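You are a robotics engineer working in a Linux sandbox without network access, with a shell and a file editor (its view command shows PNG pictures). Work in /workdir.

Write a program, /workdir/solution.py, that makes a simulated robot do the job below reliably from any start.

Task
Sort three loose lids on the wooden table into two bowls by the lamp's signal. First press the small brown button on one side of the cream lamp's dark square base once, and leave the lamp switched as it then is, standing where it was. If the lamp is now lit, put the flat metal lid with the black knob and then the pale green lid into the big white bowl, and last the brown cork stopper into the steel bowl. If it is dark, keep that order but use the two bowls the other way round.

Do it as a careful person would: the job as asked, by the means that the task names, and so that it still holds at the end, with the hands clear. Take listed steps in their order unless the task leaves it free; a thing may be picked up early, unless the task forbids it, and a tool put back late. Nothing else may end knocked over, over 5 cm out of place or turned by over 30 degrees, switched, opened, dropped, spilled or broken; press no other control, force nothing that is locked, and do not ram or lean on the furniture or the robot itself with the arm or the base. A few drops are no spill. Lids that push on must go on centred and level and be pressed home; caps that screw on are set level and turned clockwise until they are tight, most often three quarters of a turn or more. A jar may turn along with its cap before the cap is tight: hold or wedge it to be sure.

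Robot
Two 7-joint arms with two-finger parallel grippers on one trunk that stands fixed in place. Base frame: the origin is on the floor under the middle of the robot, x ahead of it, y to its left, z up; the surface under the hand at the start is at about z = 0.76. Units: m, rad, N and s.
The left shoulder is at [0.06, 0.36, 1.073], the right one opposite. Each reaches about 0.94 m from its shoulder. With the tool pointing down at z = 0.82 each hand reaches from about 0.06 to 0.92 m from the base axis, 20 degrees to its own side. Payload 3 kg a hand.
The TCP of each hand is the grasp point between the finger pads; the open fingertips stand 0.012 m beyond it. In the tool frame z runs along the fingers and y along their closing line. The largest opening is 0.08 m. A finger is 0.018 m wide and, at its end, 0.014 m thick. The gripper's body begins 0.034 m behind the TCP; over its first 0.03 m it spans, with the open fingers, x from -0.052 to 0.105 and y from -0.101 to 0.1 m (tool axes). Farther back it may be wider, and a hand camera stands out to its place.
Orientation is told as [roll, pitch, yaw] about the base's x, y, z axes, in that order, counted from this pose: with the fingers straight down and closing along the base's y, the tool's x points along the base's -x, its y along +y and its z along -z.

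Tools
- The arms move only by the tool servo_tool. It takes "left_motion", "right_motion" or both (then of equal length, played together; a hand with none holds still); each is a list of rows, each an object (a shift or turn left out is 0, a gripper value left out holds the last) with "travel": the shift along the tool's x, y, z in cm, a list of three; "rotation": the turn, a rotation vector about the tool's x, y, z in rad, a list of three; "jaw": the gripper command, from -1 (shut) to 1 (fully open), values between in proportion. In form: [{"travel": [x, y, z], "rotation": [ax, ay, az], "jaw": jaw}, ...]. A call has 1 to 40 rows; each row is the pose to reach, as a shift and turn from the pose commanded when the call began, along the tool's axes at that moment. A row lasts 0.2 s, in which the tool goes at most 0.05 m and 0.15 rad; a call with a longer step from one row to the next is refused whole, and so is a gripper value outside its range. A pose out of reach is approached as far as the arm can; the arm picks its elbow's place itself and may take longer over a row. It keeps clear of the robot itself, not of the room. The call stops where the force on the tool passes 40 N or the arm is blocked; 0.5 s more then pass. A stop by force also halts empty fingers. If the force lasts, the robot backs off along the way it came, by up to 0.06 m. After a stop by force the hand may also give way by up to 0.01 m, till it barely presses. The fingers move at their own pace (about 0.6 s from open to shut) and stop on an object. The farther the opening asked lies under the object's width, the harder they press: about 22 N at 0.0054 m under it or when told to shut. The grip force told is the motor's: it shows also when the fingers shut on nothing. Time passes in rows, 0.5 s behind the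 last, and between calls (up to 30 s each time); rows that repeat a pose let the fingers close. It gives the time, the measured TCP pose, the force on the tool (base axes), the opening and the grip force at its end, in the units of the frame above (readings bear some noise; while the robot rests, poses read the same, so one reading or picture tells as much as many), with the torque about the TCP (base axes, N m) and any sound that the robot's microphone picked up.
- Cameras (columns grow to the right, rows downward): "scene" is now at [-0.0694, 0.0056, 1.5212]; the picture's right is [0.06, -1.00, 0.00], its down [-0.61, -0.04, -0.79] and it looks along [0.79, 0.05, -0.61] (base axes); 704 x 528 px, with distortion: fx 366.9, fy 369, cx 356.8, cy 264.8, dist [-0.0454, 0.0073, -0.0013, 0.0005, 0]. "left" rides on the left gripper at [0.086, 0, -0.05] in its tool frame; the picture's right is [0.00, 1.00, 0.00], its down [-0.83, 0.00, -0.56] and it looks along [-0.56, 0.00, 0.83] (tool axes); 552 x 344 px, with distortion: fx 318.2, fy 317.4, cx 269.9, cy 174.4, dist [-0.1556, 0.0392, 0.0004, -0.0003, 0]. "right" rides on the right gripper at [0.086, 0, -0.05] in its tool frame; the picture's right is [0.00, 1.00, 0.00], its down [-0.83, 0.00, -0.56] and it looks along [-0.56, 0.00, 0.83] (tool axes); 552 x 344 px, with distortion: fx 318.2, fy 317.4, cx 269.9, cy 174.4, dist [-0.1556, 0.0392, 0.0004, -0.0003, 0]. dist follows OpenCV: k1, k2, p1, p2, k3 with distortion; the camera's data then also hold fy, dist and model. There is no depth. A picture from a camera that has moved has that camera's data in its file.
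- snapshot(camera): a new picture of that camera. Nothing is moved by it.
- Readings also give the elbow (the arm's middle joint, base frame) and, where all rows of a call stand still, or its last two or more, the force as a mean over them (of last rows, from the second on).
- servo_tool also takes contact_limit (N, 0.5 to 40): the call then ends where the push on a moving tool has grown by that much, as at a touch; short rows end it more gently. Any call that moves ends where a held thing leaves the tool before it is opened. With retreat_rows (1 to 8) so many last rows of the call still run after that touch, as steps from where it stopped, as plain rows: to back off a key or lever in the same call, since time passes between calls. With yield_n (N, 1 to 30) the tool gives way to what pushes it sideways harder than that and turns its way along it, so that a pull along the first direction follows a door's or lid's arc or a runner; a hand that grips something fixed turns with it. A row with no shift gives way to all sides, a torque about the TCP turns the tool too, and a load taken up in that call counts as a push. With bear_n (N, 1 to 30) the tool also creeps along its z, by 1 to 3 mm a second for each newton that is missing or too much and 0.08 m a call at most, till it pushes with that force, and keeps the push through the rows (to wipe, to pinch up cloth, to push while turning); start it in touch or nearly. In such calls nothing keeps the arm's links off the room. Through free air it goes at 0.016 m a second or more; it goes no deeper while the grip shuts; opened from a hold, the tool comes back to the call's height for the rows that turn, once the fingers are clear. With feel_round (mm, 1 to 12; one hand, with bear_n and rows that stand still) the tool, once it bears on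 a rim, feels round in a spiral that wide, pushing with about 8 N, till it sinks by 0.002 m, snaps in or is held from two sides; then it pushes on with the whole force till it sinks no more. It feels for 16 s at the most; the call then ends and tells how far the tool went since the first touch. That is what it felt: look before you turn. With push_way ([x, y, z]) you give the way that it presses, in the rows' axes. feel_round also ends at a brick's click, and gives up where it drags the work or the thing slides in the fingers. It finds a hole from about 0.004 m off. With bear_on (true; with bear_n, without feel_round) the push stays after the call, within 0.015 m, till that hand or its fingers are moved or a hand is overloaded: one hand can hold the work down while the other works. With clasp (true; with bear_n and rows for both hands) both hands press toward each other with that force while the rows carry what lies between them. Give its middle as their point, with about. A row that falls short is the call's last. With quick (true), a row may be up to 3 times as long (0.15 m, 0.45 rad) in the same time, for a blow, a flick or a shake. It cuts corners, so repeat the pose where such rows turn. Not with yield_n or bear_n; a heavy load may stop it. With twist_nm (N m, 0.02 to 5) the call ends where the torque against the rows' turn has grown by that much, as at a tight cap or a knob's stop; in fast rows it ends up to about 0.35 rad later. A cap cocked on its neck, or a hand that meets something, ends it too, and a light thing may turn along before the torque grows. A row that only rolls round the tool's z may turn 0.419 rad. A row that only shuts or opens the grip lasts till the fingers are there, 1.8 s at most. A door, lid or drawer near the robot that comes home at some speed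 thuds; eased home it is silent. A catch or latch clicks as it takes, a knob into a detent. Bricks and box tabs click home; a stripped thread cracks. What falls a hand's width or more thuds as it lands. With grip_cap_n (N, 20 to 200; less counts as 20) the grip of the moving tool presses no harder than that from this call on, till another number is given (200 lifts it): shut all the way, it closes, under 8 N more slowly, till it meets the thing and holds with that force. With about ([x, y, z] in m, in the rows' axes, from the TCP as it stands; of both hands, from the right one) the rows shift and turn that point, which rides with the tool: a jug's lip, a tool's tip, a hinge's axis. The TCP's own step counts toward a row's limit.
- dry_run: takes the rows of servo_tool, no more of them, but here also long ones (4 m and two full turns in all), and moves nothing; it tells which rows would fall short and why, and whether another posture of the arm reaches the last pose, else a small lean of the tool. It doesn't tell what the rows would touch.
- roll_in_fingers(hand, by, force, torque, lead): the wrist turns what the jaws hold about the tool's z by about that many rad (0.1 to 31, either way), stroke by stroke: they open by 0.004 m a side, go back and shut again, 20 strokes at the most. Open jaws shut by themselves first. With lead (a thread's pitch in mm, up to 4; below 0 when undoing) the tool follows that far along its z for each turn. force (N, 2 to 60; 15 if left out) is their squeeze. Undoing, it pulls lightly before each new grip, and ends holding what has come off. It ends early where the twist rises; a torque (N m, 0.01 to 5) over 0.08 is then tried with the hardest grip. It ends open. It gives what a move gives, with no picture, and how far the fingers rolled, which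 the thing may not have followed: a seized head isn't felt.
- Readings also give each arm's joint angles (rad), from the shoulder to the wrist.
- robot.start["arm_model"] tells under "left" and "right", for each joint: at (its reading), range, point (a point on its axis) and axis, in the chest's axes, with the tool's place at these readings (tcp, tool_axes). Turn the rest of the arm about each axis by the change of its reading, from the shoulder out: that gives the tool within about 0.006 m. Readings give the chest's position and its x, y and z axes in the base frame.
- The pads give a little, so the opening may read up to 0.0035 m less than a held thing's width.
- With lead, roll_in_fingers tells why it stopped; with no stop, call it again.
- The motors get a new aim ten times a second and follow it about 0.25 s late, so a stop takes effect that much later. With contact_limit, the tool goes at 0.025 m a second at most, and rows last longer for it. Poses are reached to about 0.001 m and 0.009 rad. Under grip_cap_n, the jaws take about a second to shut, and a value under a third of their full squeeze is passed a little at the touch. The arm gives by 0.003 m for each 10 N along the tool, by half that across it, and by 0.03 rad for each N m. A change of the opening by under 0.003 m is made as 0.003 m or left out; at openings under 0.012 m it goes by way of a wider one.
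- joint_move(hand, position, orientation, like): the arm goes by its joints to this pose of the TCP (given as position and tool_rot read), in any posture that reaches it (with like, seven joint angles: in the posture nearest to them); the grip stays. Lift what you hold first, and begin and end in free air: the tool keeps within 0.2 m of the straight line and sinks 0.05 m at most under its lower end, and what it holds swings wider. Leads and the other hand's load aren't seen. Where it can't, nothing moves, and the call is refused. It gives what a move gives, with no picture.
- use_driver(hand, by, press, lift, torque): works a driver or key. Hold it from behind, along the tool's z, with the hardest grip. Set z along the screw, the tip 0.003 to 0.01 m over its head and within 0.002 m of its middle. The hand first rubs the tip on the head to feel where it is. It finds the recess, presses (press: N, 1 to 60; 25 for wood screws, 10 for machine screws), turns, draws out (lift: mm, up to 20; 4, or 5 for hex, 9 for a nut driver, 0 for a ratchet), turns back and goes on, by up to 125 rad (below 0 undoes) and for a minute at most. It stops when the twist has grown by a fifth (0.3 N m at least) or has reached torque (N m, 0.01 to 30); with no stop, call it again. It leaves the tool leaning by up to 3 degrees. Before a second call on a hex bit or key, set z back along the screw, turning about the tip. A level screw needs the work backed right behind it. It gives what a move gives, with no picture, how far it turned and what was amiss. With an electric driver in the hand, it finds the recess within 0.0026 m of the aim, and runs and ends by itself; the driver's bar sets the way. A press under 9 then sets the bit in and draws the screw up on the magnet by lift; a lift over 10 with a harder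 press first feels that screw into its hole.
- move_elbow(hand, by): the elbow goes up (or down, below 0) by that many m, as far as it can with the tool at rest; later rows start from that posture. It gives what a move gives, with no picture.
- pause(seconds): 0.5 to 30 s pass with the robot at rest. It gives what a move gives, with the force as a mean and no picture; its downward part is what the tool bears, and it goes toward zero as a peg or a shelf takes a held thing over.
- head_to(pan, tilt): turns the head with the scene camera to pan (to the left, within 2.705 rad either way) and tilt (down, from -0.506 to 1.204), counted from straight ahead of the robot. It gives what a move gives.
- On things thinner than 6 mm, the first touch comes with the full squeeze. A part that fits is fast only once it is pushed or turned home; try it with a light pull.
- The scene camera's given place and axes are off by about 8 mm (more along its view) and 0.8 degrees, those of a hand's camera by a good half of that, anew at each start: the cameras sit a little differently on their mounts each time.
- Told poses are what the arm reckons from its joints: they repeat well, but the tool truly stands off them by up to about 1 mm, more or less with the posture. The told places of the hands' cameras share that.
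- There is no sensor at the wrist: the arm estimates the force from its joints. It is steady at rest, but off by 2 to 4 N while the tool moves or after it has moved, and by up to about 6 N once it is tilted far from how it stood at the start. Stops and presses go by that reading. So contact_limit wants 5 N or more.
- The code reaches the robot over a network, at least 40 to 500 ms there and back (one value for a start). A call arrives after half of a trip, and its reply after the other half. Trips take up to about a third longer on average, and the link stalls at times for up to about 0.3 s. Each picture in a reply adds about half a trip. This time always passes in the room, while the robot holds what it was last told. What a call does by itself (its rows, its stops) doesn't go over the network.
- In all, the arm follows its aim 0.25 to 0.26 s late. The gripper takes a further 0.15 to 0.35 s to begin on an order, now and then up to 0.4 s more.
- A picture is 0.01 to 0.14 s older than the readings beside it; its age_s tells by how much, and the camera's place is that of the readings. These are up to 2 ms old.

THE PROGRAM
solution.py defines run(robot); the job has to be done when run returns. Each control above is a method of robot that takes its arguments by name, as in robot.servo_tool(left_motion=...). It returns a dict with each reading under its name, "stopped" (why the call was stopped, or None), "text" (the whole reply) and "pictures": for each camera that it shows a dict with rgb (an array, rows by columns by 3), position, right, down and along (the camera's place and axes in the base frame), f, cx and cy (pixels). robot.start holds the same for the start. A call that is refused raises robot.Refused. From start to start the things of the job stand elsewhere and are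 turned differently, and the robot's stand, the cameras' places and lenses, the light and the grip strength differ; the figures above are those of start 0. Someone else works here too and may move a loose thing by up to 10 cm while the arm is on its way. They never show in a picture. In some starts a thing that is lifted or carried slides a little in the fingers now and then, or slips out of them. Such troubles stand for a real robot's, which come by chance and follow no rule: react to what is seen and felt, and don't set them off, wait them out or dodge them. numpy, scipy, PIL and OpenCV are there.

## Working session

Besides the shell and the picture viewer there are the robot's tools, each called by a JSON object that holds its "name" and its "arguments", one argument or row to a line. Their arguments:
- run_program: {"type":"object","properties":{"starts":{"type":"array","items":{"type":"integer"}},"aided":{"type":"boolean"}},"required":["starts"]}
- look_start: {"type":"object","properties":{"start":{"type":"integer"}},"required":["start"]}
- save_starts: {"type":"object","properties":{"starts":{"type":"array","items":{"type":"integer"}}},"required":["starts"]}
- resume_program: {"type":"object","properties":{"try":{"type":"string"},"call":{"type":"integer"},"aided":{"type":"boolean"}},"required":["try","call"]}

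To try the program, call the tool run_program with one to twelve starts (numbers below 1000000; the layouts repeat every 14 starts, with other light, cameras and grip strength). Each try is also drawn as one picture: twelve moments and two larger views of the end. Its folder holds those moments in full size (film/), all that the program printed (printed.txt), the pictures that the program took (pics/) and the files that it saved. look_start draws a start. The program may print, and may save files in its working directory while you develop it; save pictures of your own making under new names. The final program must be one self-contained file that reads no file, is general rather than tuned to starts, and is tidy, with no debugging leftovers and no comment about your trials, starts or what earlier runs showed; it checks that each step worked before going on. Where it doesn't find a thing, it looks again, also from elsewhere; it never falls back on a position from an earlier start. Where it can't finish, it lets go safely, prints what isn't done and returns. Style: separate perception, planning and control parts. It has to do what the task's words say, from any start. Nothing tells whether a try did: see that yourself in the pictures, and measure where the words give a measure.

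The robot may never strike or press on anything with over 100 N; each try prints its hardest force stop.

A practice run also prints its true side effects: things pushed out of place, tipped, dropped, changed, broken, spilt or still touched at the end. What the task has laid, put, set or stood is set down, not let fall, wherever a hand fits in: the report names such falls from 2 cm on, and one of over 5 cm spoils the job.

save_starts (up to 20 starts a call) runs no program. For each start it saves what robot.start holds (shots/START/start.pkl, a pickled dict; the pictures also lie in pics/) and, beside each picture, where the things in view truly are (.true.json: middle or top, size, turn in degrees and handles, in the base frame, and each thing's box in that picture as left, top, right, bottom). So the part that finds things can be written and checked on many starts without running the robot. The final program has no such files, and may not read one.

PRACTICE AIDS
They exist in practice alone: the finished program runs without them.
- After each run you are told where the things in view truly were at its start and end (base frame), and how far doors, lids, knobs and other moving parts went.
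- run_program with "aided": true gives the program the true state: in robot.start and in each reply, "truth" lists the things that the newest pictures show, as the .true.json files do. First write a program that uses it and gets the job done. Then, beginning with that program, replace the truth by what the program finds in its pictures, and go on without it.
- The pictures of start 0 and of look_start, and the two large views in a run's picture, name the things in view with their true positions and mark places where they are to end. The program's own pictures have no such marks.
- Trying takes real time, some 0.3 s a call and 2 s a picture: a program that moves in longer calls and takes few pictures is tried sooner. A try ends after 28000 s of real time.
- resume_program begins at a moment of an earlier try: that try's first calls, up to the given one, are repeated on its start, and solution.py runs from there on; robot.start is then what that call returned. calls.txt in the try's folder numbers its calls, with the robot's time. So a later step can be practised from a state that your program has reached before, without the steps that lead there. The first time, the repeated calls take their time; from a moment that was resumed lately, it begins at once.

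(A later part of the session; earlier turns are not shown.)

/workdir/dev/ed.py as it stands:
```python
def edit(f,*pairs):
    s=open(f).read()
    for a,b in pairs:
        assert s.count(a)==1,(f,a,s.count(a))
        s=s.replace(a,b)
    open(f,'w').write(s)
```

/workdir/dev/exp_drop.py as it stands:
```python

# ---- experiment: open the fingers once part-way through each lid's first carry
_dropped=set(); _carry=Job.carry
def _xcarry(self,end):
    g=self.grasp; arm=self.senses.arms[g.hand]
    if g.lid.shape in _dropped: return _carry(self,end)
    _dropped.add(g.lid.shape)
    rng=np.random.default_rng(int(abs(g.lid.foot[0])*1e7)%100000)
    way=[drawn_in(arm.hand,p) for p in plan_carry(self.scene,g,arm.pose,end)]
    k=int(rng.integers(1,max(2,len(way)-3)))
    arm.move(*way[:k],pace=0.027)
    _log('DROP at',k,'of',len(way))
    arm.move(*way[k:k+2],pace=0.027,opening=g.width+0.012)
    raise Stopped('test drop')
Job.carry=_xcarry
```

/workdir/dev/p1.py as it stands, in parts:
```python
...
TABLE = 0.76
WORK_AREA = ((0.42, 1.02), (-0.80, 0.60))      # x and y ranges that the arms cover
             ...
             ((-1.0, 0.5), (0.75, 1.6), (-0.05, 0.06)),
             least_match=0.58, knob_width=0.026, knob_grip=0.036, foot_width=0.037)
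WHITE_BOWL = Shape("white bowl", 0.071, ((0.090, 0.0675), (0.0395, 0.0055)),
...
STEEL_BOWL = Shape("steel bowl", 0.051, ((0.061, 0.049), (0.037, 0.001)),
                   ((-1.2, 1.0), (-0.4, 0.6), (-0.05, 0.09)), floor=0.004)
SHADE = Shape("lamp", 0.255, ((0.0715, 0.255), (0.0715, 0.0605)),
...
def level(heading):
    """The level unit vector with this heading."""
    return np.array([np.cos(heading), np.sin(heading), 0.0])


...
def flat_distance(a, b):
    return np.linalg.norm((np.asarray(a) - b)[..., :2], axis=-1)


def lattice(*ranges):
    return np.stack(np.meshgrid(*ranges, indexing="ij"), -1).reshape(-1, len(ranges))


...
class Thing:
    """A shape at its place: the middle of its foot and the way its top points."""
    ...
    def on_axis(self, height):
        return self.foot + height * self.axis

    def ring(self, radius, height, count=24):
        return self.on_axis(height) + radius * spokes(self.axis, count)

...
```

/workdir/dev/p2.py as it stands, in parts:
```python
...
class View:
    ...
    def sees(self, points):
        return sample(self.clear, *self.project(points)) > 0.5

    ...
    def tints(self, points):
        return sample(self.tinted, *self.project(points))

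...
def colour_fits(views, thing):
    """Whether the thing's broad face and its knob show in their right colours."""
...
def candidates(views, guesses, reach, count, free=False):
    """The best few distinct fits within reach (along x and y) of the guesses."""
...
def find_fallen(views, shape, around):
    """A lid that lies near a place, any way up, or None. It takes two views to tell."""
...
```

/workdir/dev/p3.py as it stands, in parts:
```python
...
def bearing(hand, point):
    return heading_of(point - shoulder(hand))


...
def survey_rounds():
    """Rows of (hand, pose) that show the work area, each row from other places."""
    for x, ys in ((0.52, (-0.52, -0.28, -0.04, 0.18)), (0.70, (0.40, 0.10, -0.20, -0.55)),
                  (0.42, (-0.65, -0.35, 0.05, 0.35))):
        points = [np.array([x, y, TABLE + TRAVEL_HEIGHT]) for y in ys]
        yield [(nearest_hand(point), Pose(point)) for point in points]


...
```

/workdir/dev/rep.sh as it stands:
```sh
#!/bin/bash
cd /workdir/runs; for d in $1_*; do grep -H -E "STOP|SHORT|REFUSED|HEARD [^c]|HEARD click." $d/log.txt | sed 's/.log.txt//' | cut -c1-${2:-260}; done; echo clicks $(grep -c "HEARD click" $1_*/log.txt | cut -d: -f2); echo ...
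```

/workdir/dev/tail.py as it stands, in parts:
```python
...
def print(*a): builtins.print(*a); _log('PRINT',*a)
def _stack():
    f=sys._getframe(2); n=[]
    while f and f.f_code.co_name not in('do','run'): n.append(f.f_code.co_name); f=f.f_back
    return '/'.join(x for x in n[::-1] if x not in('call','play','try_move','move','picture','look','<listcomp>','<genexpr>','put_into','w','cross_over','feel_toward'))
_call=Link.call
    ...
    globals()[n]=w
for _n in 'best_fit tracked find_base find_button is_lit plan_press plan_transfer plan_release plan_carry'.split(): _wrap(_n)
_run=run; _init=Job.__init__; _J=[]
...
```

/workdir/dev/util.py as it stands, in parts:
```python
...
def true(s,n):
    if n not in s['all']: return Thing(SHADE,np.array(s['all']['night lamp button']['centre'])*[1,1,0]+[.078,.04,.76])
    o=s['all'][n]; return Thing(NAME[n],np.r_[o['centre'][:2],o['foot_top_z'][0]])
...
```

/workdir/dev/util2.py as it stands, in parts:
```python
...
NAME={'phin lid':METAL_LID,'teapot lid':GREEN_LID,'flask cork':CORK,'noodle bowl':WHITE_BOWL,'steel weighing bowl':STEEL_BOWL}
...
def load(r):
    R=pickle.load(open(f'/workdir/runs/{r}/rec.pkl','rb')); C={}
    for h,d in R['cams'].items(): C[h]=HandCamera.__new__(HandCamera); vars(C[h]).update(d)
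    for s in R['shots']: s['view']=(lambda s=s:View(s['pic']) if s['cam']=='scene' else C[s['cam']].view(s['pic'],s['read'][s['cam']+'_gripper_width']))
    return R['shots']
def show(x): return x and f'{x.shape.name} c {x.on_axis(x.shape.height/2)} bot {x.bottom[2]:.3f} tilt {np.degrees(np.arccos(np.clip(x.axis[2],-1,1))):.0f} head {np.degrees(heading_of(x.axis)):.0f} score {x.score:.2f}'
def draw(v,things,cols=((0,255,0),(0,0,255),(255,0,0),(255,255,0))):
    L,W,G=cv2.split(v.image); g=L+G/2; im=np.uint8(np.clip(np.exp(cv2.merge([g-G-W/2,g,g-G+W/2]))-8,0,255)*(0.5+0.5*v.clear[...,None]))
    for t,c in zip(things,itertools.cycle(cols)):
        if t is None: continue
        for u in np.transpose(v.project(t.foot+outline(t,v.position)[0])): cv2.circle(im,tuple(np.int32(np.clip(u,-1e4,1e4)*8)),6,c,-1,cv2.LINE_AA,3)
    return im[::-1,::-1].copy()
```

```bash
cd /workdir/dev; sed -i 's/least_match=0.58, knob/least_match=0.52, knob/' p1.py; cat >> util2.py <<'E'
import json
def truth(r):
    T={}
    for f in glob.glob(f"/workdir/shots/{int(r.split('start')[1])%14}/**/*.true.json",recursive=True):
        d=json.load(open(f))
        for o in d if isinstance(d,list) else d['things']: T[o['name']]=np.array(o['centre'])
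    return T
def runs(*p): return sorted(x.split('/')[-2] for q in p for x in glob.glob(f'/workdir/runs/{q}_*/rec.pkl'))
E
cat > t11.py <<'E'
from util2 import *
import multiprocessing as mp
cv2.setNumThreads(1)
def one(r):
    S=load(r); V=[s['view']() for s in S if s['tag'].startswith('survey')][:4]; T=truth(r); out={}
    tiles = lattice(*(np.arange(low + 0.1, high, 0.2) for low, high in WORK_AREA), [TABLE])
    for n,sh in NAME.items():
        cs=candidates(V,[Thing(sh,f) for f in tiles],0.1,8)
        t=max([(c.score*(1 if colour_fits(V,c) else -1)) for c in cs if flat_distance(c.foot,T[n])<0.02],default=0)
        f=max([(c.score,c.foot[:2].round(2).tolist()) for c in cs if flat_distance(c.foot,T[n])>=0.04 and colour_fits(V,c)],default=(0,0))
        out[n]=(round(t-f[0],2),round(t,2),round(f[0],2),f[1],r)
    return out
res=mp.Pool(2).map(one,runs(*sys.argv[1:]))
for n in NAME:
    print(n,'min true',min(o[n][1] for o in res),'max false',max(o[n][2] for o in res))
    for o in sorted((o[n] for o in res),key=lambda o:o[0])[:4]: print('    ',*o)
E
time python3 t11.py 010 014 016
```

```text
phin lid min true 0.86 max false 0.39
     0.71 1.1 0.39 [0.82, -0.67] 016_start40
     0.86 0.86 0 0 014_start29
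     0.88 0.88 0 0 010_start29
     0.88 0.88 0 0 016_start44
teapot lid min true 0.82 max false 0.46
     0.49 0.91 0.42 [0.92, -0.14] 010_start28
     0.54 1.0 0.46 [0.92, -0.11] 016_start41
     0.55 0.92 0.37 [0.88, -0.11] 010_start26
     0.63 1.02 0.39 [0.88, -0.16] 014_start34
flask cork min true 0.63 max false 0.38
     0.37 0.72 0.35 [0.79, -0.62] 014_start35
     0.38 0.77 0.38 [0.81, -0.75] 010_start31
     0.38 0.7 0.32 [0.8, -0.61] 016_start46
     0.39 0.7 0.31 [0.79, -0.61] 010_start21
noodle bowl min true 0.76 max false 0.42
     0.42 0.76 0.33 [0.79, 0.42] 014_start29
     0.44 0.76 0.32 [0.79, 0.42] 010_start29
     0.52 0.91 0.4 [0.76, 0.45] 016_start43
     0.53 0.95 0.42 [0.45, -0.12] 016_start41
steel weighing bowl min true 0.72 max false 0.71
     0.01 0.72 0.71 [1.01, 0.46] 014_start29
     0.05 0.73 0.68 [1.01, 0.46] 010_start29
     0.26 0.79 0.53 [1.03, 0.43] 016_start44
     0.32 0.8 0.48 [0.95, 0.24] 010_start23
real	1m46.835s
user	3m18.644s
sys	0m10.732s
```

```bash
cd /workdir/dev; cat > t12.py <<'E'
from util2 import *
import multiprocessing as mp
cv2.setNumThreads(1)
sh=STEEL_BOWL; n='steel weighing bowl'
def stats(V,c):
    face=np.vstack([c.ring(sh.radius*p,sh.rings[0][1]) for p in (0.3,0.55,0.7,0.85)])
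    f=np.vstack([v.tints(face)[v.sees(face)] for v in V])
    return np.r_[np.percentile(f[:,0],(5,50,95)),np.percentile(f[:,1],(10,25,50)),np.percentile(f[:,2],(20,80))]
def one(r):
    S=load(r); T=truth(r); out=[]
    tiles = lattice(*(np.arange(low + 0.1, high, 0.2) for low, high in WORK_AREA), [TABLE])
    sets=[[s['view']() for s in S if s['tag'].startswith('survey')][:4]]+[[s['view']()] for s in S if 'looks_at' in s['tag']][:-1:2]
    for k,V in enumerate(sets):
        for c in candidates(V,[Thing(sh,f) for f in tiles],0.1,8):
            d=flat_distance(c.foot,T[n])
            if c.score>0.55 and (d<0.015 or d>0.04 and colour_fits(V,c)): out.append(np.r_[d<0.02,k==0,c.score,(c.foot-T[n])[:2],stats(V,c)])
    return out
A=np.array(sum(mp.Pool(2).map(one,runs('014','016')),[])); np.set_printoptions(precision=2)
for name,m in (('true survey',(A[:,0]==1)&(A[:,1]==1)),('true single',(A[:,0]==1)&(A[:,1]==0)),('mortar',(A[:,0]==0)&(A[:,4]>0.45)),('glass',(A[:,0]==0)&(abs(A[:,4]-0.3)<0.09)),('other',(A[:,0]==0)&(A[:,4]<0.21))):
    print(name,m.sum())
    if m.any(): print(np.percentile(A[m][:,2:],(0,10,50,90,100),axis=0))
E
time python3 t12.py; python3 - <<'E'
from util2 import *
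S=load('014_start29'); V=[s['view']() for s in S if s['tag'].startswith('survey')][:4]
ims=[cv2.resize(draw(v,[Thing(STEEL_BOWL,np.array([.92,-.15,.76])),Thing(STEEL_BOWL,np.array([1.01,.46,.76]))]),None,fx=.9,fy=.9) for v in V]
cv2.imwrite('../pics/z.png',np.vstack([np.hstack(ims[3:1:-1]),np.hstack(ims[1::-1])]))
E
```

```text
true survey 20
[[ 0.72 -0.01 -0.01 -0.75 -0.06  0.6  -0.15 -0.13 -0.1  -0.02 -0.01]
 [ 0.79 -0.   -0.   -0.72 -0.01  0.62 -0.06 -0.04 -0.01 -0.02 -0.01]
 [ 0.86  0.    0.   -0.6   0.1   0.69 -0.02  0.    0.04 -0.01  0.01]
 [ 0.96  0.    0.   -0.45  0.25  0.72  0.02  0.04  0.08  0.    0.02]
 [ 1.03  0.01  0.01 -0.41  0.3   0.74  0.08  0.1   0.12  0.01  0.03]]
true single 62
[[ 0.6  -0.01 -0.01 -1.27 -0.58 -0.36 -0.15 -0.1  -0.06 -0.05 -0.01]
 [ 0.84 -0.   -0.   -1.06 -0.45  0.12 -0.08 -0.05 -0.02 -0.04 -0.01]
 [ 1.    0.   -0.   -0.83 -0.23  0.51  0.    0.03  0.07 -0.    0.01]
 [ 1.12  0.    0.   -0.62  0.01  0.67  0.06  0.1   0.17  0.01  0.02]
 [ 1.19  0.01  0.01 -0.51  0.23  0.73  0.13  0.17  0.2   0.02  0.03]]
mortar 75
[[ 0.56  0.03  0.49 -1.27 -0.71 -0.28  0.13  0.15  0.17 -0.03 -0.  ]
 [ 0.6   0.05  0.55 -1.2  -0.48 -0.24  0.29  0.33  0.37 -0.01  0.  ]
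 [ 0.75  0.06  0.57 -1.04 -0.4  -0.06  0.39  0.43  0.49  0.    0.02]
 [ 0.86  0.11  0.62 -0.58 -0.18  0.07  0.51  0.56  0.64  0.01  0.02]
 [ 0.98  0.14  0.68 -0.34 -0.09  0.81  0.54  0.58  0.67  0.02  0.03]]
glass 1
[[ 0.56 -0.18  0.37 -0.12  0.42  0.63  0.17  0.19  0.23  0.01  0.06]
 [ 0.56 -0.18  0.37 -0.12  0.42  0.63  0.17  0.19  0.23  0.01  0.06]
 [ 0.56 -0.18  0.37 -0.12  0.42  0.63  0.17  0.19  0.23  0.01  0.06]
 [ 0.56 -0.18  0.37 -0.12  0.42  0.63  0.17  0.19  0.23  0.01  0.06]
 [ 0.56 -0.18  0.37 -0.12  0.42  0.63  0.17  0.19  0.23  0.01  0.06]]
other 6
[[ 0.56 -0.04 -0.57 -1.35  0.05  0.22 -0.07 -0.07 -0.06 -0.09  0.  ]
 [ 0.56 -0.02 -0.45 -0.95  0.09  0.36 -0.07 -0.07 -0.06 -0.06  0.  ]
 [ 0.57  0.07 -0.32 -0.18  0.34  0.56 -0.02 -0.01  0.    0.01  0.02]
 [ 0.61  0.11 -0.08  0.25  0.57  0.67  0.13  0.31  0.49  0.02  0.03]
 [ 0.62  0.11 -0.    0.29  0.57  0.76  0.2   0.56  0.78  0.02  0.04]]
real	0m25.708s
user	0m43.069s
sys	0m3.513s
```

View /workdir/pics/z.png

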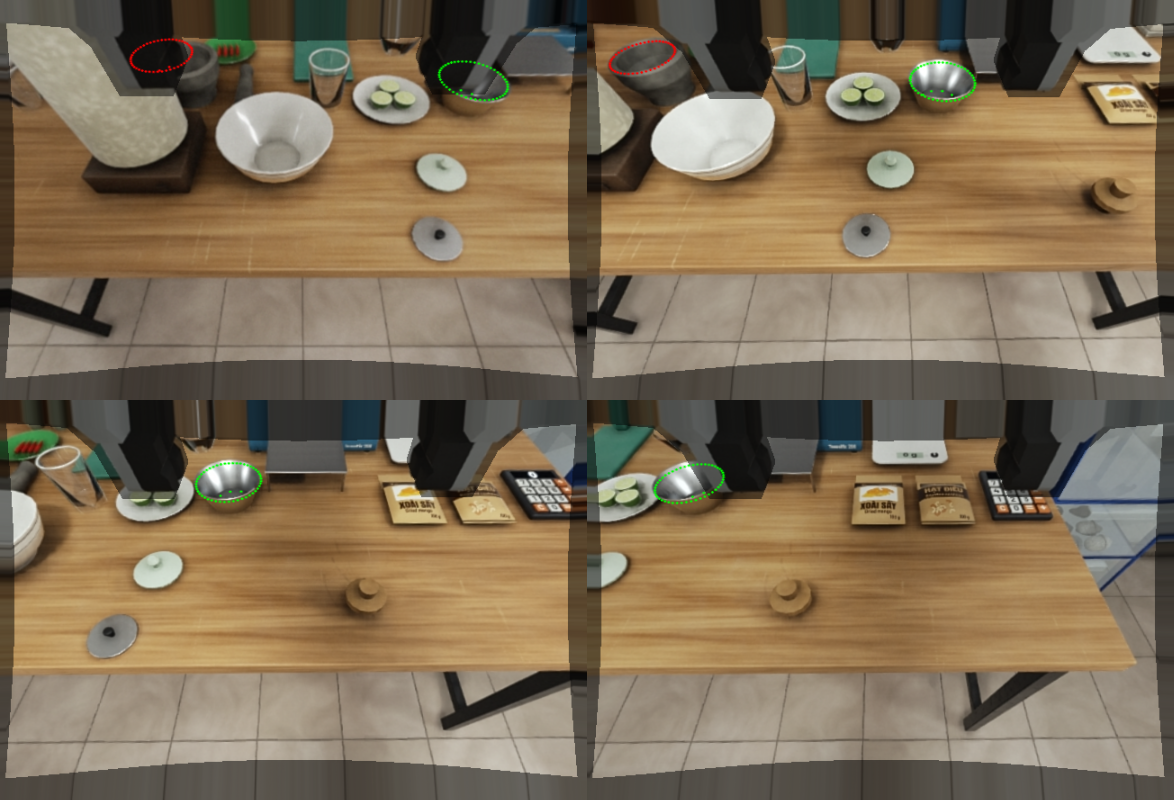

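```bash
cd /workdir/dev; python3 - <<'E'
from ed import edit
edit('p1.py',("((-1.2, 1.0), (-0.4, 0.6), (-0.05, 0.09))","((-1.2, 1.0), (-0.4, 0.32), (-0.05, 0.09))"))
edit('p3.py',("((0.52, (-0.52, -0.28, -0.04, 0.18)), (0.70, (0.40, 0.10, -0.20, -0.55)),\n                  (0.42, (-0.65, -0.35, 0.05, 0.35))):","((0.62, (-0.52, -0.28, -0.04, 0.18)), (0.74, (0.40, 0.10, -0.20, -0.55)),\n                  (0.48, (-0.65, -0.35, 0.05, 0.35))):"))
edit('tail.py',("'best_fit tracked find_base","'best_fit find_fallen tracked find_base"),("'put_into','w',","'put_into','w','transfer',"))
edit('exp_drop.py',("k=int(rng.integers(1,max(2,len(way)-3)))","k=int(rng.integers(2,max(3,len(way)-3)))"))
E
./build.sh tail.py exp_drop.py
```

```text
1533 ../solution.py
```

{"name": "run_program", "arguments": {
  "starts": [0,1,2,3,8,11],
  "aided": true
}}

```text
start 0: the program ran to its end; ended at 212 s after 79 calls; force stops 0; side effects: phin lid was dropped, not set down; phin lid was let fall 7 cm into its place; picture: runs/017_start0/film.png
truly, at the start (base frame, m): night lamp button middle [0.692, 0.29, 0.782], slid to -0.0 (shut 0.0, open 0.002); phin lid middle [0.688, -0.057, 0.769], turned 82.0 degrees; noodle bowl middle [0.738, 0.13, 0.796], turned -95.0 degrees; teapot lid middle [0.772, -0.156, 0.777], turned -96.0 degrees; flask cork middle [0.67, -0.419, 0.785], turned -96.0 degrees; steel weighing bowl middle [0.92, -0.25, 0.786], turned 3.0 degrees; rechargeable night lamp middle [0.77, 0.33, 0.887], turned -90.0 degrees
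truly, at the end (base frame, m): night lamp button middle [0.694, 0.29, 0.782], slid to -0.0 (shut 0.0, open 0.002); phin lid middle [0.711, 0.027, 0.795], turned 140.0 degrees; noodle bowl middle [0.738, 0.13, 0.796], turned -95.0 degrees; teapot lid middle [0.772, -0.156, 0.777], turned -96.0 degrees; flask cork middle [0.67, -0.419, 0.785], turned -96.0 degrees; steel weighing bowl middle [0.92, -0.25, 0.786], turned 3.0 degrees
truly, parts that move: night lamp button slides from 0 (shut) to 2 (open) mm: -0 at the start, -0 to -0 on the way, -0 at the end; citrus press lever turns from 0 (shut) to 80 (open) degrees: 0 at the start, 0 to 0 on the way, 0 at the end
The lamp is now lit.
Moving the metal lid: test drop.
Giving up: the metal lid was not found again.
Not done: sort the metal lid; sort the green lid; sort the cork stopper.

start 1: the program ran to its end; ended at 275 s after 100 calls; force stops 0; side effects: teapot lid was dropped, not set down; teapot lid was let fall 12 cm into its place; picture: runs/017_start1/film.png
truly, at the start (base frame, m): night lamp button middle [0.692, 0.39, 0.782], slid to -0.0 (shut 0.0, open 0.002); phin lid middle [0.617, -0.014, 0.769], turned 64.0 degrees; noodle bowl middle [0.77, 0.22, 0.796], turned 0.0 degrees; teapot lid middle [0.735, -0.051, 0.777], turned 62.0 degrees; flask cork middle [0.667, -0.382, 0.785], turned 111.0 degrees; steel weighing bowl middle [0.92, -0.15, 0.786], turned 3.0 degrees; rechargeable night lamp middle [0.77, 0.43, 0.887], turned -90.0 degrees
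truly, at the end (base frame, m): phin lid middle [0.775, 0.235, 0.788], turned -156.0 degrees; noodle bowl middle [0.77, 0.22, 0.796], turned 0.0 degrees; teapot lid middle [0.77, 0.194, 0.789], turned 146.0 degrees; flask cork middle [0.667, -0.382, 0.785], turned 111.0 degrees; steel weighing bowl middle [0.92, -0.15, 0.786], turned 3.0 degrees
truly, parts that move: night lamp button slides from 0 (shut) to 2 (open) mm: -0 at the start, -0 to -0 on the way, -0 at the end; citrus press lever turns from 0 (shut) to 80 (open) degrees: 0 at the start, 0 to 0 on the way, 0 at the end
The lamp is now lit.
Moving the metal lid: test drop.
The metal lid is in the white bowl.
Moving the green lid: it is no longer where it was.
Moving the green lid: test drop.
Giving up: no hand can bring the green lid to the white bowl.
Not done: sort the green lid; sort the cork stopper.

start 2: the program ran to its end; ended at 324 s after 122 calls; force stops 0; side effects: phin lid was dropped, not set down; phin lid was let fall 10 cm into its place; picture: runs/017_start2/film.png
truly, at the start (base frame, m): night lamp button middle [0.642, 0.29, 0.782], slid to -0.0 (shut 0.0, open 0.002); phin lid middle [0.6, -0.104, 0.769], turned -172.0 degrees; noodle bowl middle [0.692, 0.1, 0.796], turned 90.0 degrees; teapot lid middle [0.72, -0.13, 0.777], turned 0.0 degrees; flask cork middle [0.591, -0.435, 0.785], turned 145.0 degrees; steel weighing bowl middle [0.87, -0.25, 0.786], turned 3.0 degrees; rechargeable night lamp middle [0.72, 0.33, 0.887], turned -90.0 degrees; juice glass middle [0.86, 0.03, 0.81], turned 11.0 degrees
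truly, at the end (base frame, m): phin lid middle [0.643, -0.003, 0.769], turned -167.0 degrees; noodle bowl middle [0.692, 0.1, 0.796], turned 90.0 degrees; teapot lid middle [0.72, -0.13, 0.777], turned 0.0 degrees; flask cork middle [0.591, -0.435, 0.785], turned 145.0 degrees; steel weighing bowl middle [0.87, -0.25, 0.786], turned 3.0 degrees
truly, parts that move: night lamp button slides from 0 (shut) to 2 (open) mm: -0 at the start, -0 to -0 on the way, -0 at the end
The lamp is now lit.
Moving the metal lid: test drop.
Moving the metal lid: it is no longer where it was.
Moving the metal lid: it is no longer where it was.
Moving the metal lid: it is no longer where it was.
Moving the metal lid: it is no longer where it was.
Moving the metal lid: it is no longer where it was.
Moving the metal lid: it is no longer where it was.
Moving the metal lid: it is no longer where it was.
Giving up: the metal lid did not get into the white bowl.
Not done: sort the metal lid; sort the green lid; sort the cork stopper.

start 3: the program ran to its end; ended at 353 s after 119 calls; force stops 0; side effects: phin lid was dropped, not set down; phin lid was let fall 6 cm into its place; picture: runs/017_start3/film.png
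truly, at the start (base frame, m): night lamp button middle [0.642, 0.24, 0.782], slid to -0.0 (shut 0.0, open 0.002); phin lid middle [0.613, -0.098, 0.769], turned 37.0 degrees; noodle bowl middle [0.697, 0.065, 0.796], turned 85.0 degrees; teapot lid middle [0.72, -0.18, 0.777], turned 0.0 degrees; flask cork middle [0.717, -0.513, 0.785], turned -57.0 degrees; steel weighing bowl middle [0.87, -0.3, 0.786], turned 3.0 degrees; rechargeable night lamp middle [0.72, 0.28, 0.887], turned -90.0 degrees; stone pestle middle [0.89, 0.142, 0.778], turned 4.0 degrees; juice glass middle [0.86, -0.02, 0.81], turned 11.0 degrees; stone mortar middle [0.9, 0.25, 0.8], turned 0.0 degrees; lime half middle [0.857, -0.127, 0.774], turned -9.0 degrees
truly, at the end (base frame, m): phin lid middle [0.63, -0.065, 0.769], turned 34.0 degrees; noodle bowl middle [0.697, 0.065, 0.796], turned 85.0 degrees; teapot lid middle [0.72, -0.18, 0.777], turned 0.0 degrees; flask cork middle [0.717, -0.513, 0.785], turned -57.0 degrees; steel weighing bowl middle [0.87, -0.3, 0.786], turned 3.0 degrees
truly, parts that move: night lamp button slides from 0 (shut) to 2 (open) mm: -0 at the start, -0 to -0 on the way, -0 at the end; citrus press lever turns from 0 (shut) to 80 (open) degrees: 0 at the start, 0 to 0 on the way, 0 at the end
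The lamp is now lit.
Moving the metal lid: test drop.
Moving the metal lid: it is no longer where it was.
Moving the metal lid: it is no longer where it was.
Moving the metal lid: it is no longer where it was.
Moving the metal lid: it is no longer where it was.
Moving the metal lid: it is no longer where it was.
Moving the metal lid: it is no longer where it was.
Moving the metal lid: it is no longer where it was.
Giving up: the metal lid did not get into the white bowl.
Not done: sort the metal lid; sort the green lid; sort the cork stopper.

start 8: the program ran to its end; ended at 343 s after 124 calls; force stops 0; side effects: phin lid was dropped, not set down; phin lid was let fall 9 cm into its place; picture: runs/017_start8/film.png
truly, at the start (base frame, m): night lamp button middle [0.642, 0.24, 0.782], slid to -0.0 (shut 0.0, open 0.002); phin lid middle [0.582, -0.103, 0.769], turned 67.0 degrees; noodle bowl middle [0.72, 0.07, 0.796], turned 0.0 degrees; teapot lid middle [0.719, -0.149, 0.777], turned -20.0 degrees; flask cork middle [0.745, -0.477, 0.785], turned -135.0 degrees; steel weighing bowl middle [0.87, -0.3, 0.786], turned 3.0 degrees; rechargeable night lamp middle [0.72, 0.28, 0.887], turned -90.0 degrees; juice glass middle [0.86, -0.02, 0.81], turned 11.0 degrees; stone pestle middle [0.89, 0.142, 0.778], turned 4.0 degrees
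truly, at the end (base frame, m): phin lid middle [0.604, -0.075, 0.769], turned 70.0 degrees; noodle bowl middle [0.72, 0.07, 0.796], turned 0.0 degrees; teapot lid middle [0.719, -0.149, 0.777], turned -20.0 degrees; flask cork middle [0.745, -0.477, 0.785], turned -135.0 degrees; steel weighing bowl middle [0.87, -0.3, 0.786], turned 3.0 degrees
truly, parts that move: night lamp button slides from 0 (shut) to 2 (open) mm: -0 at the start, -0 to -0 on the way, -0 at the end; citrus press lever turns from 0 (shut) to 80 (open) degrees: 0 at the start, 0 to 0 on the way, 0 at the end
The lamp is now lit.
Moving the metal lid: test drop.
Moving the metal lid: it is no longer where it was.
Moving the metal lid: it is no longer where it was.
Moving the metal lid: it is no longer where it was.
Moving the metal lid: it is no longer where it was.
Moving the metal lid: it is no longer where it was.
Moving the metal lid: it is no longer where it was.
Moving the metal lid: it is no longer where it was.
Giving up: the metal lid did not get into the white bowl.
Not done: sort the metal lid; sort the green lid; sort the cork stopper.

start 11: the program ran to its end; ended at 500 s after 181 calls; force stops 0; side effects: teapot lid was dropped, not set down; teapot lid was let fall 10 cm into its place; picture: runs/017_start11/film.png
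truly, at the start (base frame, m): night lamp button middle [0.642, 0.24, 0.782], slid to -0.0 (shut 0.0, open 0.002); phin lid middle [0.591, -0.146, 0.769], turned 148.0 degrees; noodle bowl middle [0.627, 0.033, 0.796], turned 87.0 degrees; teapot lid middle [0.702, -0.197, 0.777], turned -110.0 degrees; flask cork middle [0.75, -0.502, 0.785], turned -58.0 degrees; steel weighing bowl middle [0.87, -0.3, 0.786], turned 3.0 degrees; rechargeable night lamp middle [0.72, 0.28, 0.887], turned -90.0 degrees
truly, at the end (base frame, m): phin lid middle [0.627, 0.032, 0.773], turned 161.0 degrees; noodle bowl middle [0.627, 0.033, 0.796], turned 87.0 degrees; teapot lid middle [0.65, -0.099, 0.777], turned -116.0 degrees; flask cork middle [0.75, -0.502, 0.785], turned -58.0 degrees; steel weighing bowl middle [0.87, -0.3, 0.786], turned 3.0 degrees
truly, parts that move: night lamp button slides from 0 (shut) to 2 (open) mm: -0 at the start, -0 to -0 on the way, -0 at the end; citrus press lever turns from 0 (shut) to 80 (open) degrees: 0 at the start, 0 to 0 on the way, 0 at the end; sealer arm turns from 0 (shut) to 20 (open) degrees: -0 at the start, -0 to -0 on the way, -0 at the end
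The lamp is now lit.
Moving the metal lid: test drop.
The metal lid is in the white bowl.
Moving the green lid: it is no longer where it was.
Moving the green lid: test drop.
Moving the green lid: it is no longer where it was.
Moving the green lid: it is no longer where it was.
Moving the green lid: it is no longer where it was.
Moving the green lid: it is no longer where it was.
Moving the green lid: it is no longer where it was.
Moving the green lid: it is no longer where it was.
Giving up: the green lid did not get into the white bowl.
Not done: sort the green lid; sort the cork stopper.
```

```bash
cd /workdir; dev/rep.sh 017; for d in runs/017_*; do echo == $d; grep -E "TRUE moved|DROP|find_fallen locate|plan_transfer" $d/log.txt | grep -A3 DROP | grep -v -E "^--|DROP" | sed 's/.*-> /true /' | cut -c1-130; done
```

```text
017_start11:   HEARD thud
017_start2:   HEARD thud
017_start8:   HEARD thud
clicks 1 1 1 1 1 1
jointmoves 1 1 1 1 0 1
surveys 16 4 16 4 4 4
== runs/017_start0
true [0.711, 0.027, 0.795] tilt 64
   find_fallen locate None cpu 9.6
== runs/017_start1
true [0.684, 0.072, 0.77] tilt 179
   find_fallen locate metal lid [0.6827, 0.0717, 0.778] tilt 180 score 1.25 cpu 9.6
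   plan_transfer transfer left at [0.6827, 0.0717, 0.782] yaw 59 lean 0 | None cpu 1.4
true [0.775, 0.235, 0.788] tilt 13
true [0.77, 0.194, 0.789] tilt 19
   find_fallen locate green lid [0.8862, 0.0126, 0.7971] tilt 80 score 0.71 cpu 7.7
== runs/017_start11
true [0.548, -0.217, 0.777] tilt 14
true [0.548, -0.218, 0.769] tilt 0
   find_fallen locate None cpu 9.3
true [0.65, -0.099, 0.777] tilt 0
   find_fallen locate green lid [0.6459, -0.1033, 0.795] tilt 180 score 0.66 cpu 8.5
   plan_transfer transfer left at [0.6459, -0.1033, 0.799] yaw -98 lean 0 | None cpu 1.3
== runs/017_start2
true [0.643, -0.003, 0.769] tilt 0
   find_fallen locate metal lid [0.6429, -0.0078, 0.778] tilt 180 score 0.92 cpu 9.9
   plan_transfer transfer right at [0.6429, -0.0078, 0.784] yaw 43 lean 16 | None cpu 1.1
== runs/017_start3
true [0.63, -0.065, 0.769] tilt 0
   find_fallen locate metal lid [0.6287, -0.069, 0.778] tilt 180 score 0.92 cpu 10.9
   plan_transfer transfer right at [0.6287, -0.069, 0.7831] yaw 27 lean 8 | None cpu 1.7
== runs/017_start8
true [0.604, -0.075, 0.769] tilt 0
   find_fallen locate metal lid [0.6031, -0.0697, 0.778] tilt 180 score 0.90 cpu 9.9
   plan_transfer transfer right at [0.6031, -0.0697, 0.7831] yaw 4 lean 8 | None cpu 1.5
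```

```bash
cd /workdir/dev; cat > t9.py <<'E'
from util2 import *
import util2, multiprocessing as mp
cv2.setNumThreads(1)
oc=util2.candidates; C=[]
def c2(views,*a,**k):
    r=oc(views,*a,**k); C.append(r); return r
util2.candidates=c2
def cases(rs):
    for r in rs:
        S=load(r); seen=set(); log=open(f'/workdir/runs/{r}/log.txt').read().split('\n'); cur=None
        for i,l in enumerate(log):
            if l.startswith('PRINT Moving') and 'test drop' in l:
                n=[k for k,v in NAME.items() if v.name in l][0]
                sn=[x.split() for x in log[i:] if x.startswith('SNAP')][:2]
                if all('looks_at' in x[3] for x in sn) and len(sn)==2 and flat_distance(S[int(sn[0][1])]['pic']['position'],S[int(sn[1][1])]['pic']['position'])<0.17: yield r,n,[int(x[1]) for x in sn]
def one(a):
    r,n,ks=a; S=load(r); L=[S[k] for k in ks]; o=L[-1]['all'][n]; V=[x['view']() for x in L]; C.clear()
    rd=L[0]['read']; h=L[0]['cam']; p=np.array(rd[h+'_position']); p=p+0.04*level(bearing(h,p)); t=time.time()
    bowls=[Thing(NAME[b],np.r_[L[-1]['all'][b]['centre'][:2],TABLE]) for b in list(NAME)[3:]]
    f=find_fallen(V,NAME[n],p); t=time.time()-t
    ok=f and np.linalg.norm(f.on_axis(f.shape.height/2)-o['centre'])<0.007 and abs(np.degrees(np.arccos(min(1,f.axis[2])))-o.get('tilt',0))<12
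    s=f"{'ok ' if ok else 'BAD'} {r} {ks} {o['centre']} {o.get('tilt')} => {show(f)} {t:.0f}s"
    if not ok:
        last=None
        for f in sorted(C[0],key=lambda f:-f.score)[:12]:
            if last is None or abs(last-f.score)>0.012: s+=f'\n        {show(f)} {colour_fits(V,f)}'; last=f.score
    return '\n'.join(s.split('\n')[:4])
for s in mp.Pool(2).map(one,list(cases(runs(*sys.argv[1:])))): print(s)
E
python3 t9.py 017
```

```text
BAD 017_start0 [15, 16] [0.711, 0.027, 0.795] 64 => None 8s
        metal lid c [ 0.7623 -0.1355  0.7878] bot 0.753 tilt 92 head -74 score 0.89 False
        metal lid c [ 0.7639 -0.1469  0.7701] bot 0.760 tilt 171 head -11 score 0.83 False
        metal lid c [ 0.7657 -0.1508  0.7655] bot 0.756 tilt 170 head -42 score 0.82 False
ok  017_start1 [15, 16] [0.683, 0.072, 0.769] 180 => metal lid c [0.6827 0.0717 0.769 ] bot 0.760 tilt 180 head -180 score 1.25 9s
BAD 017_start1 [28, 29] [0.77, 0.194, 0.789] 19 => green lid c [0.9023 0.0065 0.8003] bot 0.760 tilt 79 head -21 score 0.71 7s
        green lid c [0.9027 0.0063 0.7997] bot 0.759 tilt 79 head -21 score 0.71 True
        green lid c [0.768  0.1932 0.7936] bot 0.763 tilt 30 head 87 score 0.69 True
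        green lid c [0.7761 0.2309 0.7878] bot 0.763 tilt 15 head 119 score 0.67 False
BAD 017_start11 [15, 16] [0.548, -0.218, 0.769] 0 => None 8s
        metal lid c [ 0.6927 -0.1953  0.783 ] bot 0.762 tilt 132 head -23 score 0.86 False
        metal lid c [ 0.6984 -0.1944  0.771 ] bot 0.760 tilt 158 head -26 score 0.80 False
        metal lid c [ 0.6984 -0.1943  0.7706] bot 0.760 tilt 161 head -9 score 0.79 False
BAD 017_start11 [40, 41] [0.65, -0.099, 0.777] 0 => green lid c [ 0.6456 -0.1033  0.7775] bot 0.760 tilt 180 head -180 score 0.66 7s
        green lid c [ 0.6504 -0.0987  0.7578] bot 0.740 tilt 178 head 39 score 1.28 True
        green lid c [ 0.6518 -0.0976  0.7545] bot 0.736 tilt 173 head 15 score 1.23 True
        green lid c [ 0.6495 -0.0988  0.7789] bot 0.760 tilt 3 head -178 score 1.17 True
BAD 017_start2 [15, 16] [0.643, -0.003, 0.769] 0 => metal lid c [ 0.6428 -0.0078  0.769 ] bot 0.760 tilt 180 head -180 score 0.92 8s
        metal lid c [ 0.6439 -0.0059  0.7611] bot 0.752 tilt 176 head -106 score 1.20 True
        metal lid c [ 0.6445 -0.0052  0.774 ] bot 0.764 tilt 2 head 48 score 1.17 True
        metal lid c [ 0.6462 -0.0034  0.7568] bot 0.745 tilt 149 head 57 score 1.02 True
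BAD 017_start3 [15, 16] [0.63, -0.065, 0.769] 0 => metal lid c [ 0.6288 -0.069   0.769 ] bot 0.760 tilt 180 head -180 score 0.92 9s
        metal lid c [ 0.6308 -0.0672  0.7584] bot 0.749 tilt 178 head -102 score 1.22 True
        metal lid c [ 0.6313 -0.0673  0.7704] bot 0.759 tilt 5 head -87 score 1.18 True
        metal lid c [ 0.6323 -0.0599  0.7494] bot 0.734 tilt 144 head 81 score 0.99 True
BAD 017_start8 [15, 16] [0.604, -0.075, 0.769] 0 => metal lid c [ 0.603  -0.0696  0.769 ] bot 0.760 tilt 180 head -180 score 0.90 8s
        metal lid c [ 0.6035 -0.0764  0.754 ] bot 0.745 tilt 180 head 3 score 1.26 True
        metal lid c [ 0.6037 -0.0761  0.7675] bot 0.757 tilt 3 head 62 score 1.24 True
        metal lid c [ 0.6053 -0.0795  0.7491] bot 0.738 tilt 150 head -59 score 1.08 True
```

```bash
cd /workdir/dev; python3 - <<'E'
from util2 import *
ims=[]
for r,ks in (('017_start0',(15,16)),('017_start1',(28,29))):
    S=load(r); ims.append(np.hstack([S[k]['pic']['rgb'][::-1,::-1,::-1] for k in ks]))
cv2.imwrite('../pics/z.png',np.vstack(ims))
E
grep -A32 "find_fallen locate metal" ../runs/017_start1/log.txt | sed 's/ q \[.*\]//' | cut -c1-170
```

```text
   find_fallen locate metal lid [0.6827, 0.0717, 0.778] tilt 180 score 1.25 cpu 9.6
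   plan_transfer transfer left at [0.6827, 0.0717, 0.782] yaw 59 lean 0 | None cpu 1.4
l t 135.5 pick_up/travel [0.6834, 0.0717, 1.0005] [2.0, -0.3, 1.0] 0.0801 0.0 
l t 138.1 pick_up [0.6829, 0.0716, 0.8723] [-0.1, -1.5, -0.3] 0.0801 0.0 
SNAP 17 left pick_up
   tracked pick_up metal lid [0.6831, 0.0723, 0.778] tilt 180 score 1.31 cpu 0.1
l t 140.9 pick_up [0.6832, 0.0722, 0.8011] [0.4, -0.5, 0.9] 0.0801 0.1 
SNAP 18 left pick_up
   tracked pick_up metal lid [0.683, 0.0719, 0.778] tilt 180 score 1.30 cpu 0.1
l t 143.2 pick_up [0.6832, 0.0722, 0.7985] [0.0, -1.3, -0.6] 0.0801 0.1 
l t 145.3 pick_up [0.6829, 0.0721, 0.7819] [0.1, -0.1, 0.1] 0.0801 0.1 
l t 148.0 pick_up/set_opening [0.6829, 0.0721, 0.782] [-0.1, -0.1, 0.2] 0.0683 43.5 
   plan_release release_in 2.8682 | at [0.7707, 0.2193, 0.804] yaw 61 lean 0 cpu 0.1
   plan_carry carry [0.07, 0.11, 0.13, 0.13, 0.13, 0.13, 0.13, 0.13] cpu 0.1
   TRUE moved phin lid [0.683, 0.072, 0.769] -> [0.771, 0.22, 0.873] tilt 180
l t 151.6 set_in/_xcarry/carry [0.7706, 0.22, 0.8863] [-0.3, 0.0, 0.3] 0.0683 43.1 
SNAP 19 left set_in
   tracked update white bowl [0.7709, 0.2212, 0.76] tilt 0 score 1.06 cpu 0.1
   plan_release release_in 2.8684 | at [0.7709, 0.2212, 0.804] yaw 61 lean 0 cpu 0.1
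   plan_carry carry [0.13, 0.13] cpu 0.0
l t 154.3 set_in/set_down/_xcarry/carry [0.7706, 0.2208, 0.8867] [-0.4, -0.2, -0.6] 0.0683 43.7 
   TRUE moved phin lid [0.771, 0.221, 0.874] -> [0.771, 0.221, 0.803] tilt 179
l t 158.8 set_in/set_down [0.7709, 0.221, 0.8158] [-0.7, -0.1, -0.2] 0.0683 43.7 
   TRUE moved phin lid [0.771, 0.221, 0.803] -> [0.771, 0.221, 0.791] tilt 180
l t 161.6 set_in/set_down [0.771, 0.2205, 0.8041] [0.8, -0.2, -0.2] 0.0683 43.7 
   TRUE moved phin lid [0.771, 0.221, 0.791] -> [0.771, 0.221, 0.773] tilt 180
l t 163.4 set_in/set_down/let_go/set_opening [0.771, 0.2205, 0.8041] [0.7, -0.3, -0.1] 0.0801 0.2 
l t 165.4 set_in/set_down/let_go [0.7707, 0.221, 0.8343] [0.7, 0.3, -0.3] 0.0801 0.1 
l t 168.0 set_in/set_down/let_go/rise [0.7713, 0.2212, 1.0] [0.2, -1.6, 0.0] 0.0801 0.0 
l t 172.5 locate/looks_at/look_from/travel [0.7321, 0.2285, 1.0897] [0.3, -0.8, 0.9] 0.0801 0.0 
SNAP 20 left locate/looks_at/look_from
   tracked update white bowl [0.7703, 0.2189, 0.76] tilt 0 score 1.21 cpu 0.1
   tracked update steel bowl [0.9219, -0.1513, 0.76] tilt 0 score 0.96 cpu 0.1
--
   find_fallen locate metal lid [0.7709, 0.2194, 0.778] tilt 180 score 0.96 cpu 9.2
PRINT The metal lid is in the white bowl.
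l t 191.5 locate/looks_at/look_from/arm_alone/rest/rest [0.2992, 0.6192, 1.0997] [0.4, -1.0, 0.5] 0.0801 0.0 
r t 196.7 locate/looks_at/look_from/travel [0.6985, -0.07, 1.0895] [-0.7, 0.6, 0.1] 0.0801 0.0 
SNAP 22 right locate/looks_at/look_from
   tracked update white bowl [0.7719, 0.2171, 0.76] tilt 0 score 1.11 cpu 0.1
   tracked update steel bowl [0.922, -0.1531, 0.76] tilt 0 score 1.11 cpu 0.1
   best_fit find_in_bowl None cpu 0.4
   best_fit update None cpu 0.1
   best_fit update green lid [0.7354, -0.0528, 0.76] tilt 0 score 1.19 cpu 0.0
   plan_transfer transfer left at [0.7354, -0.0528, 0.7926] yaw -19 lean 8 | None cpu 1.2
r t 204.7 pick_up/arm_alone/rest/rest [0.3006, -0.6207, 1.0979] [-1.2, 0.3, -0.5] 0.0801 0.1 
l t 210.9 pick_up/travel [0.7356, -0.0522, 0.9971] [0.6, -1.4, 1.2] 0.0801 0.1 
l t 213.3 pick_up [0.7364, -0.0529, 0.8825] [0.6, -1.0, 1.4] 0.0389 0.0 
SNAP 23 left pick_up
   tracked pick_up green lid [0.7358, -0.0517, 0.76] tilt 0 score 1.20 cpu 0.1
   TRUE moved teapot lid [0.735, -0.051, 0.777] -> [0.761, 0.038, 0.777] tilt 0
l t 216.1 pick_up [0.7351, -0.0519, 0.8124] [1.0, -0.6, 0.0] 0.0389 0.1 
SNAP 24 left pick_up
   tracked pick_up None cpu 0.1
PRINT Moving the green lid: it is no longer where it was.
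l t 219.8 locate/looks_at/look_from/travel/rise [0.7369, -0.052, 1.0005] [1.6, -1.0, 0.6] 0.0389 0.1 
l t 222.4 locate/looks_at/look_from/travel [0.6971, -0.03, 1.0907] [0.7, -1.0, 0.5] 0.0795 0.1 
SNAP 25 left locate/looks_at/look_from
   tracked update steel bowl [0.922, -0.151, 0.76] tilt 0 score 1.05 cpu 0.1
   best_fit update cork stopper [0.6667, -0.3838, 0.76] tilt 0 score 0.69 cpu 0.1
   best_fit update green lid [0.7612, 0.0364, 0.76] tilt 0 score 1.18 cpu 0.1
   plan_transfer transfer left at [0.7612, 0.0364, 0.7915] yaw -49 lean 0 | None cpu 1.1
l t 227.1 pick_up/travel [0.7612, 0.0368, 0.9995] [0.6, 0.0, 0.6] 0.0795 0.1 
l t 229.5 pick_up [0.7612, 0.0366, 0.882] [-0.2, -0.9, 0.4] 0.0395 0.1 
SNAP 26 left pick_up
   tracked pick_up green lid [0.7618, 0.0372, 0.76] tilt 0 score 1.17 cpu 0.1
l t 232.3 pick_up [0.7621, 0.0374, 0.8109] [0.6, -1.6, 1.3] 0.0395 0.1 
```

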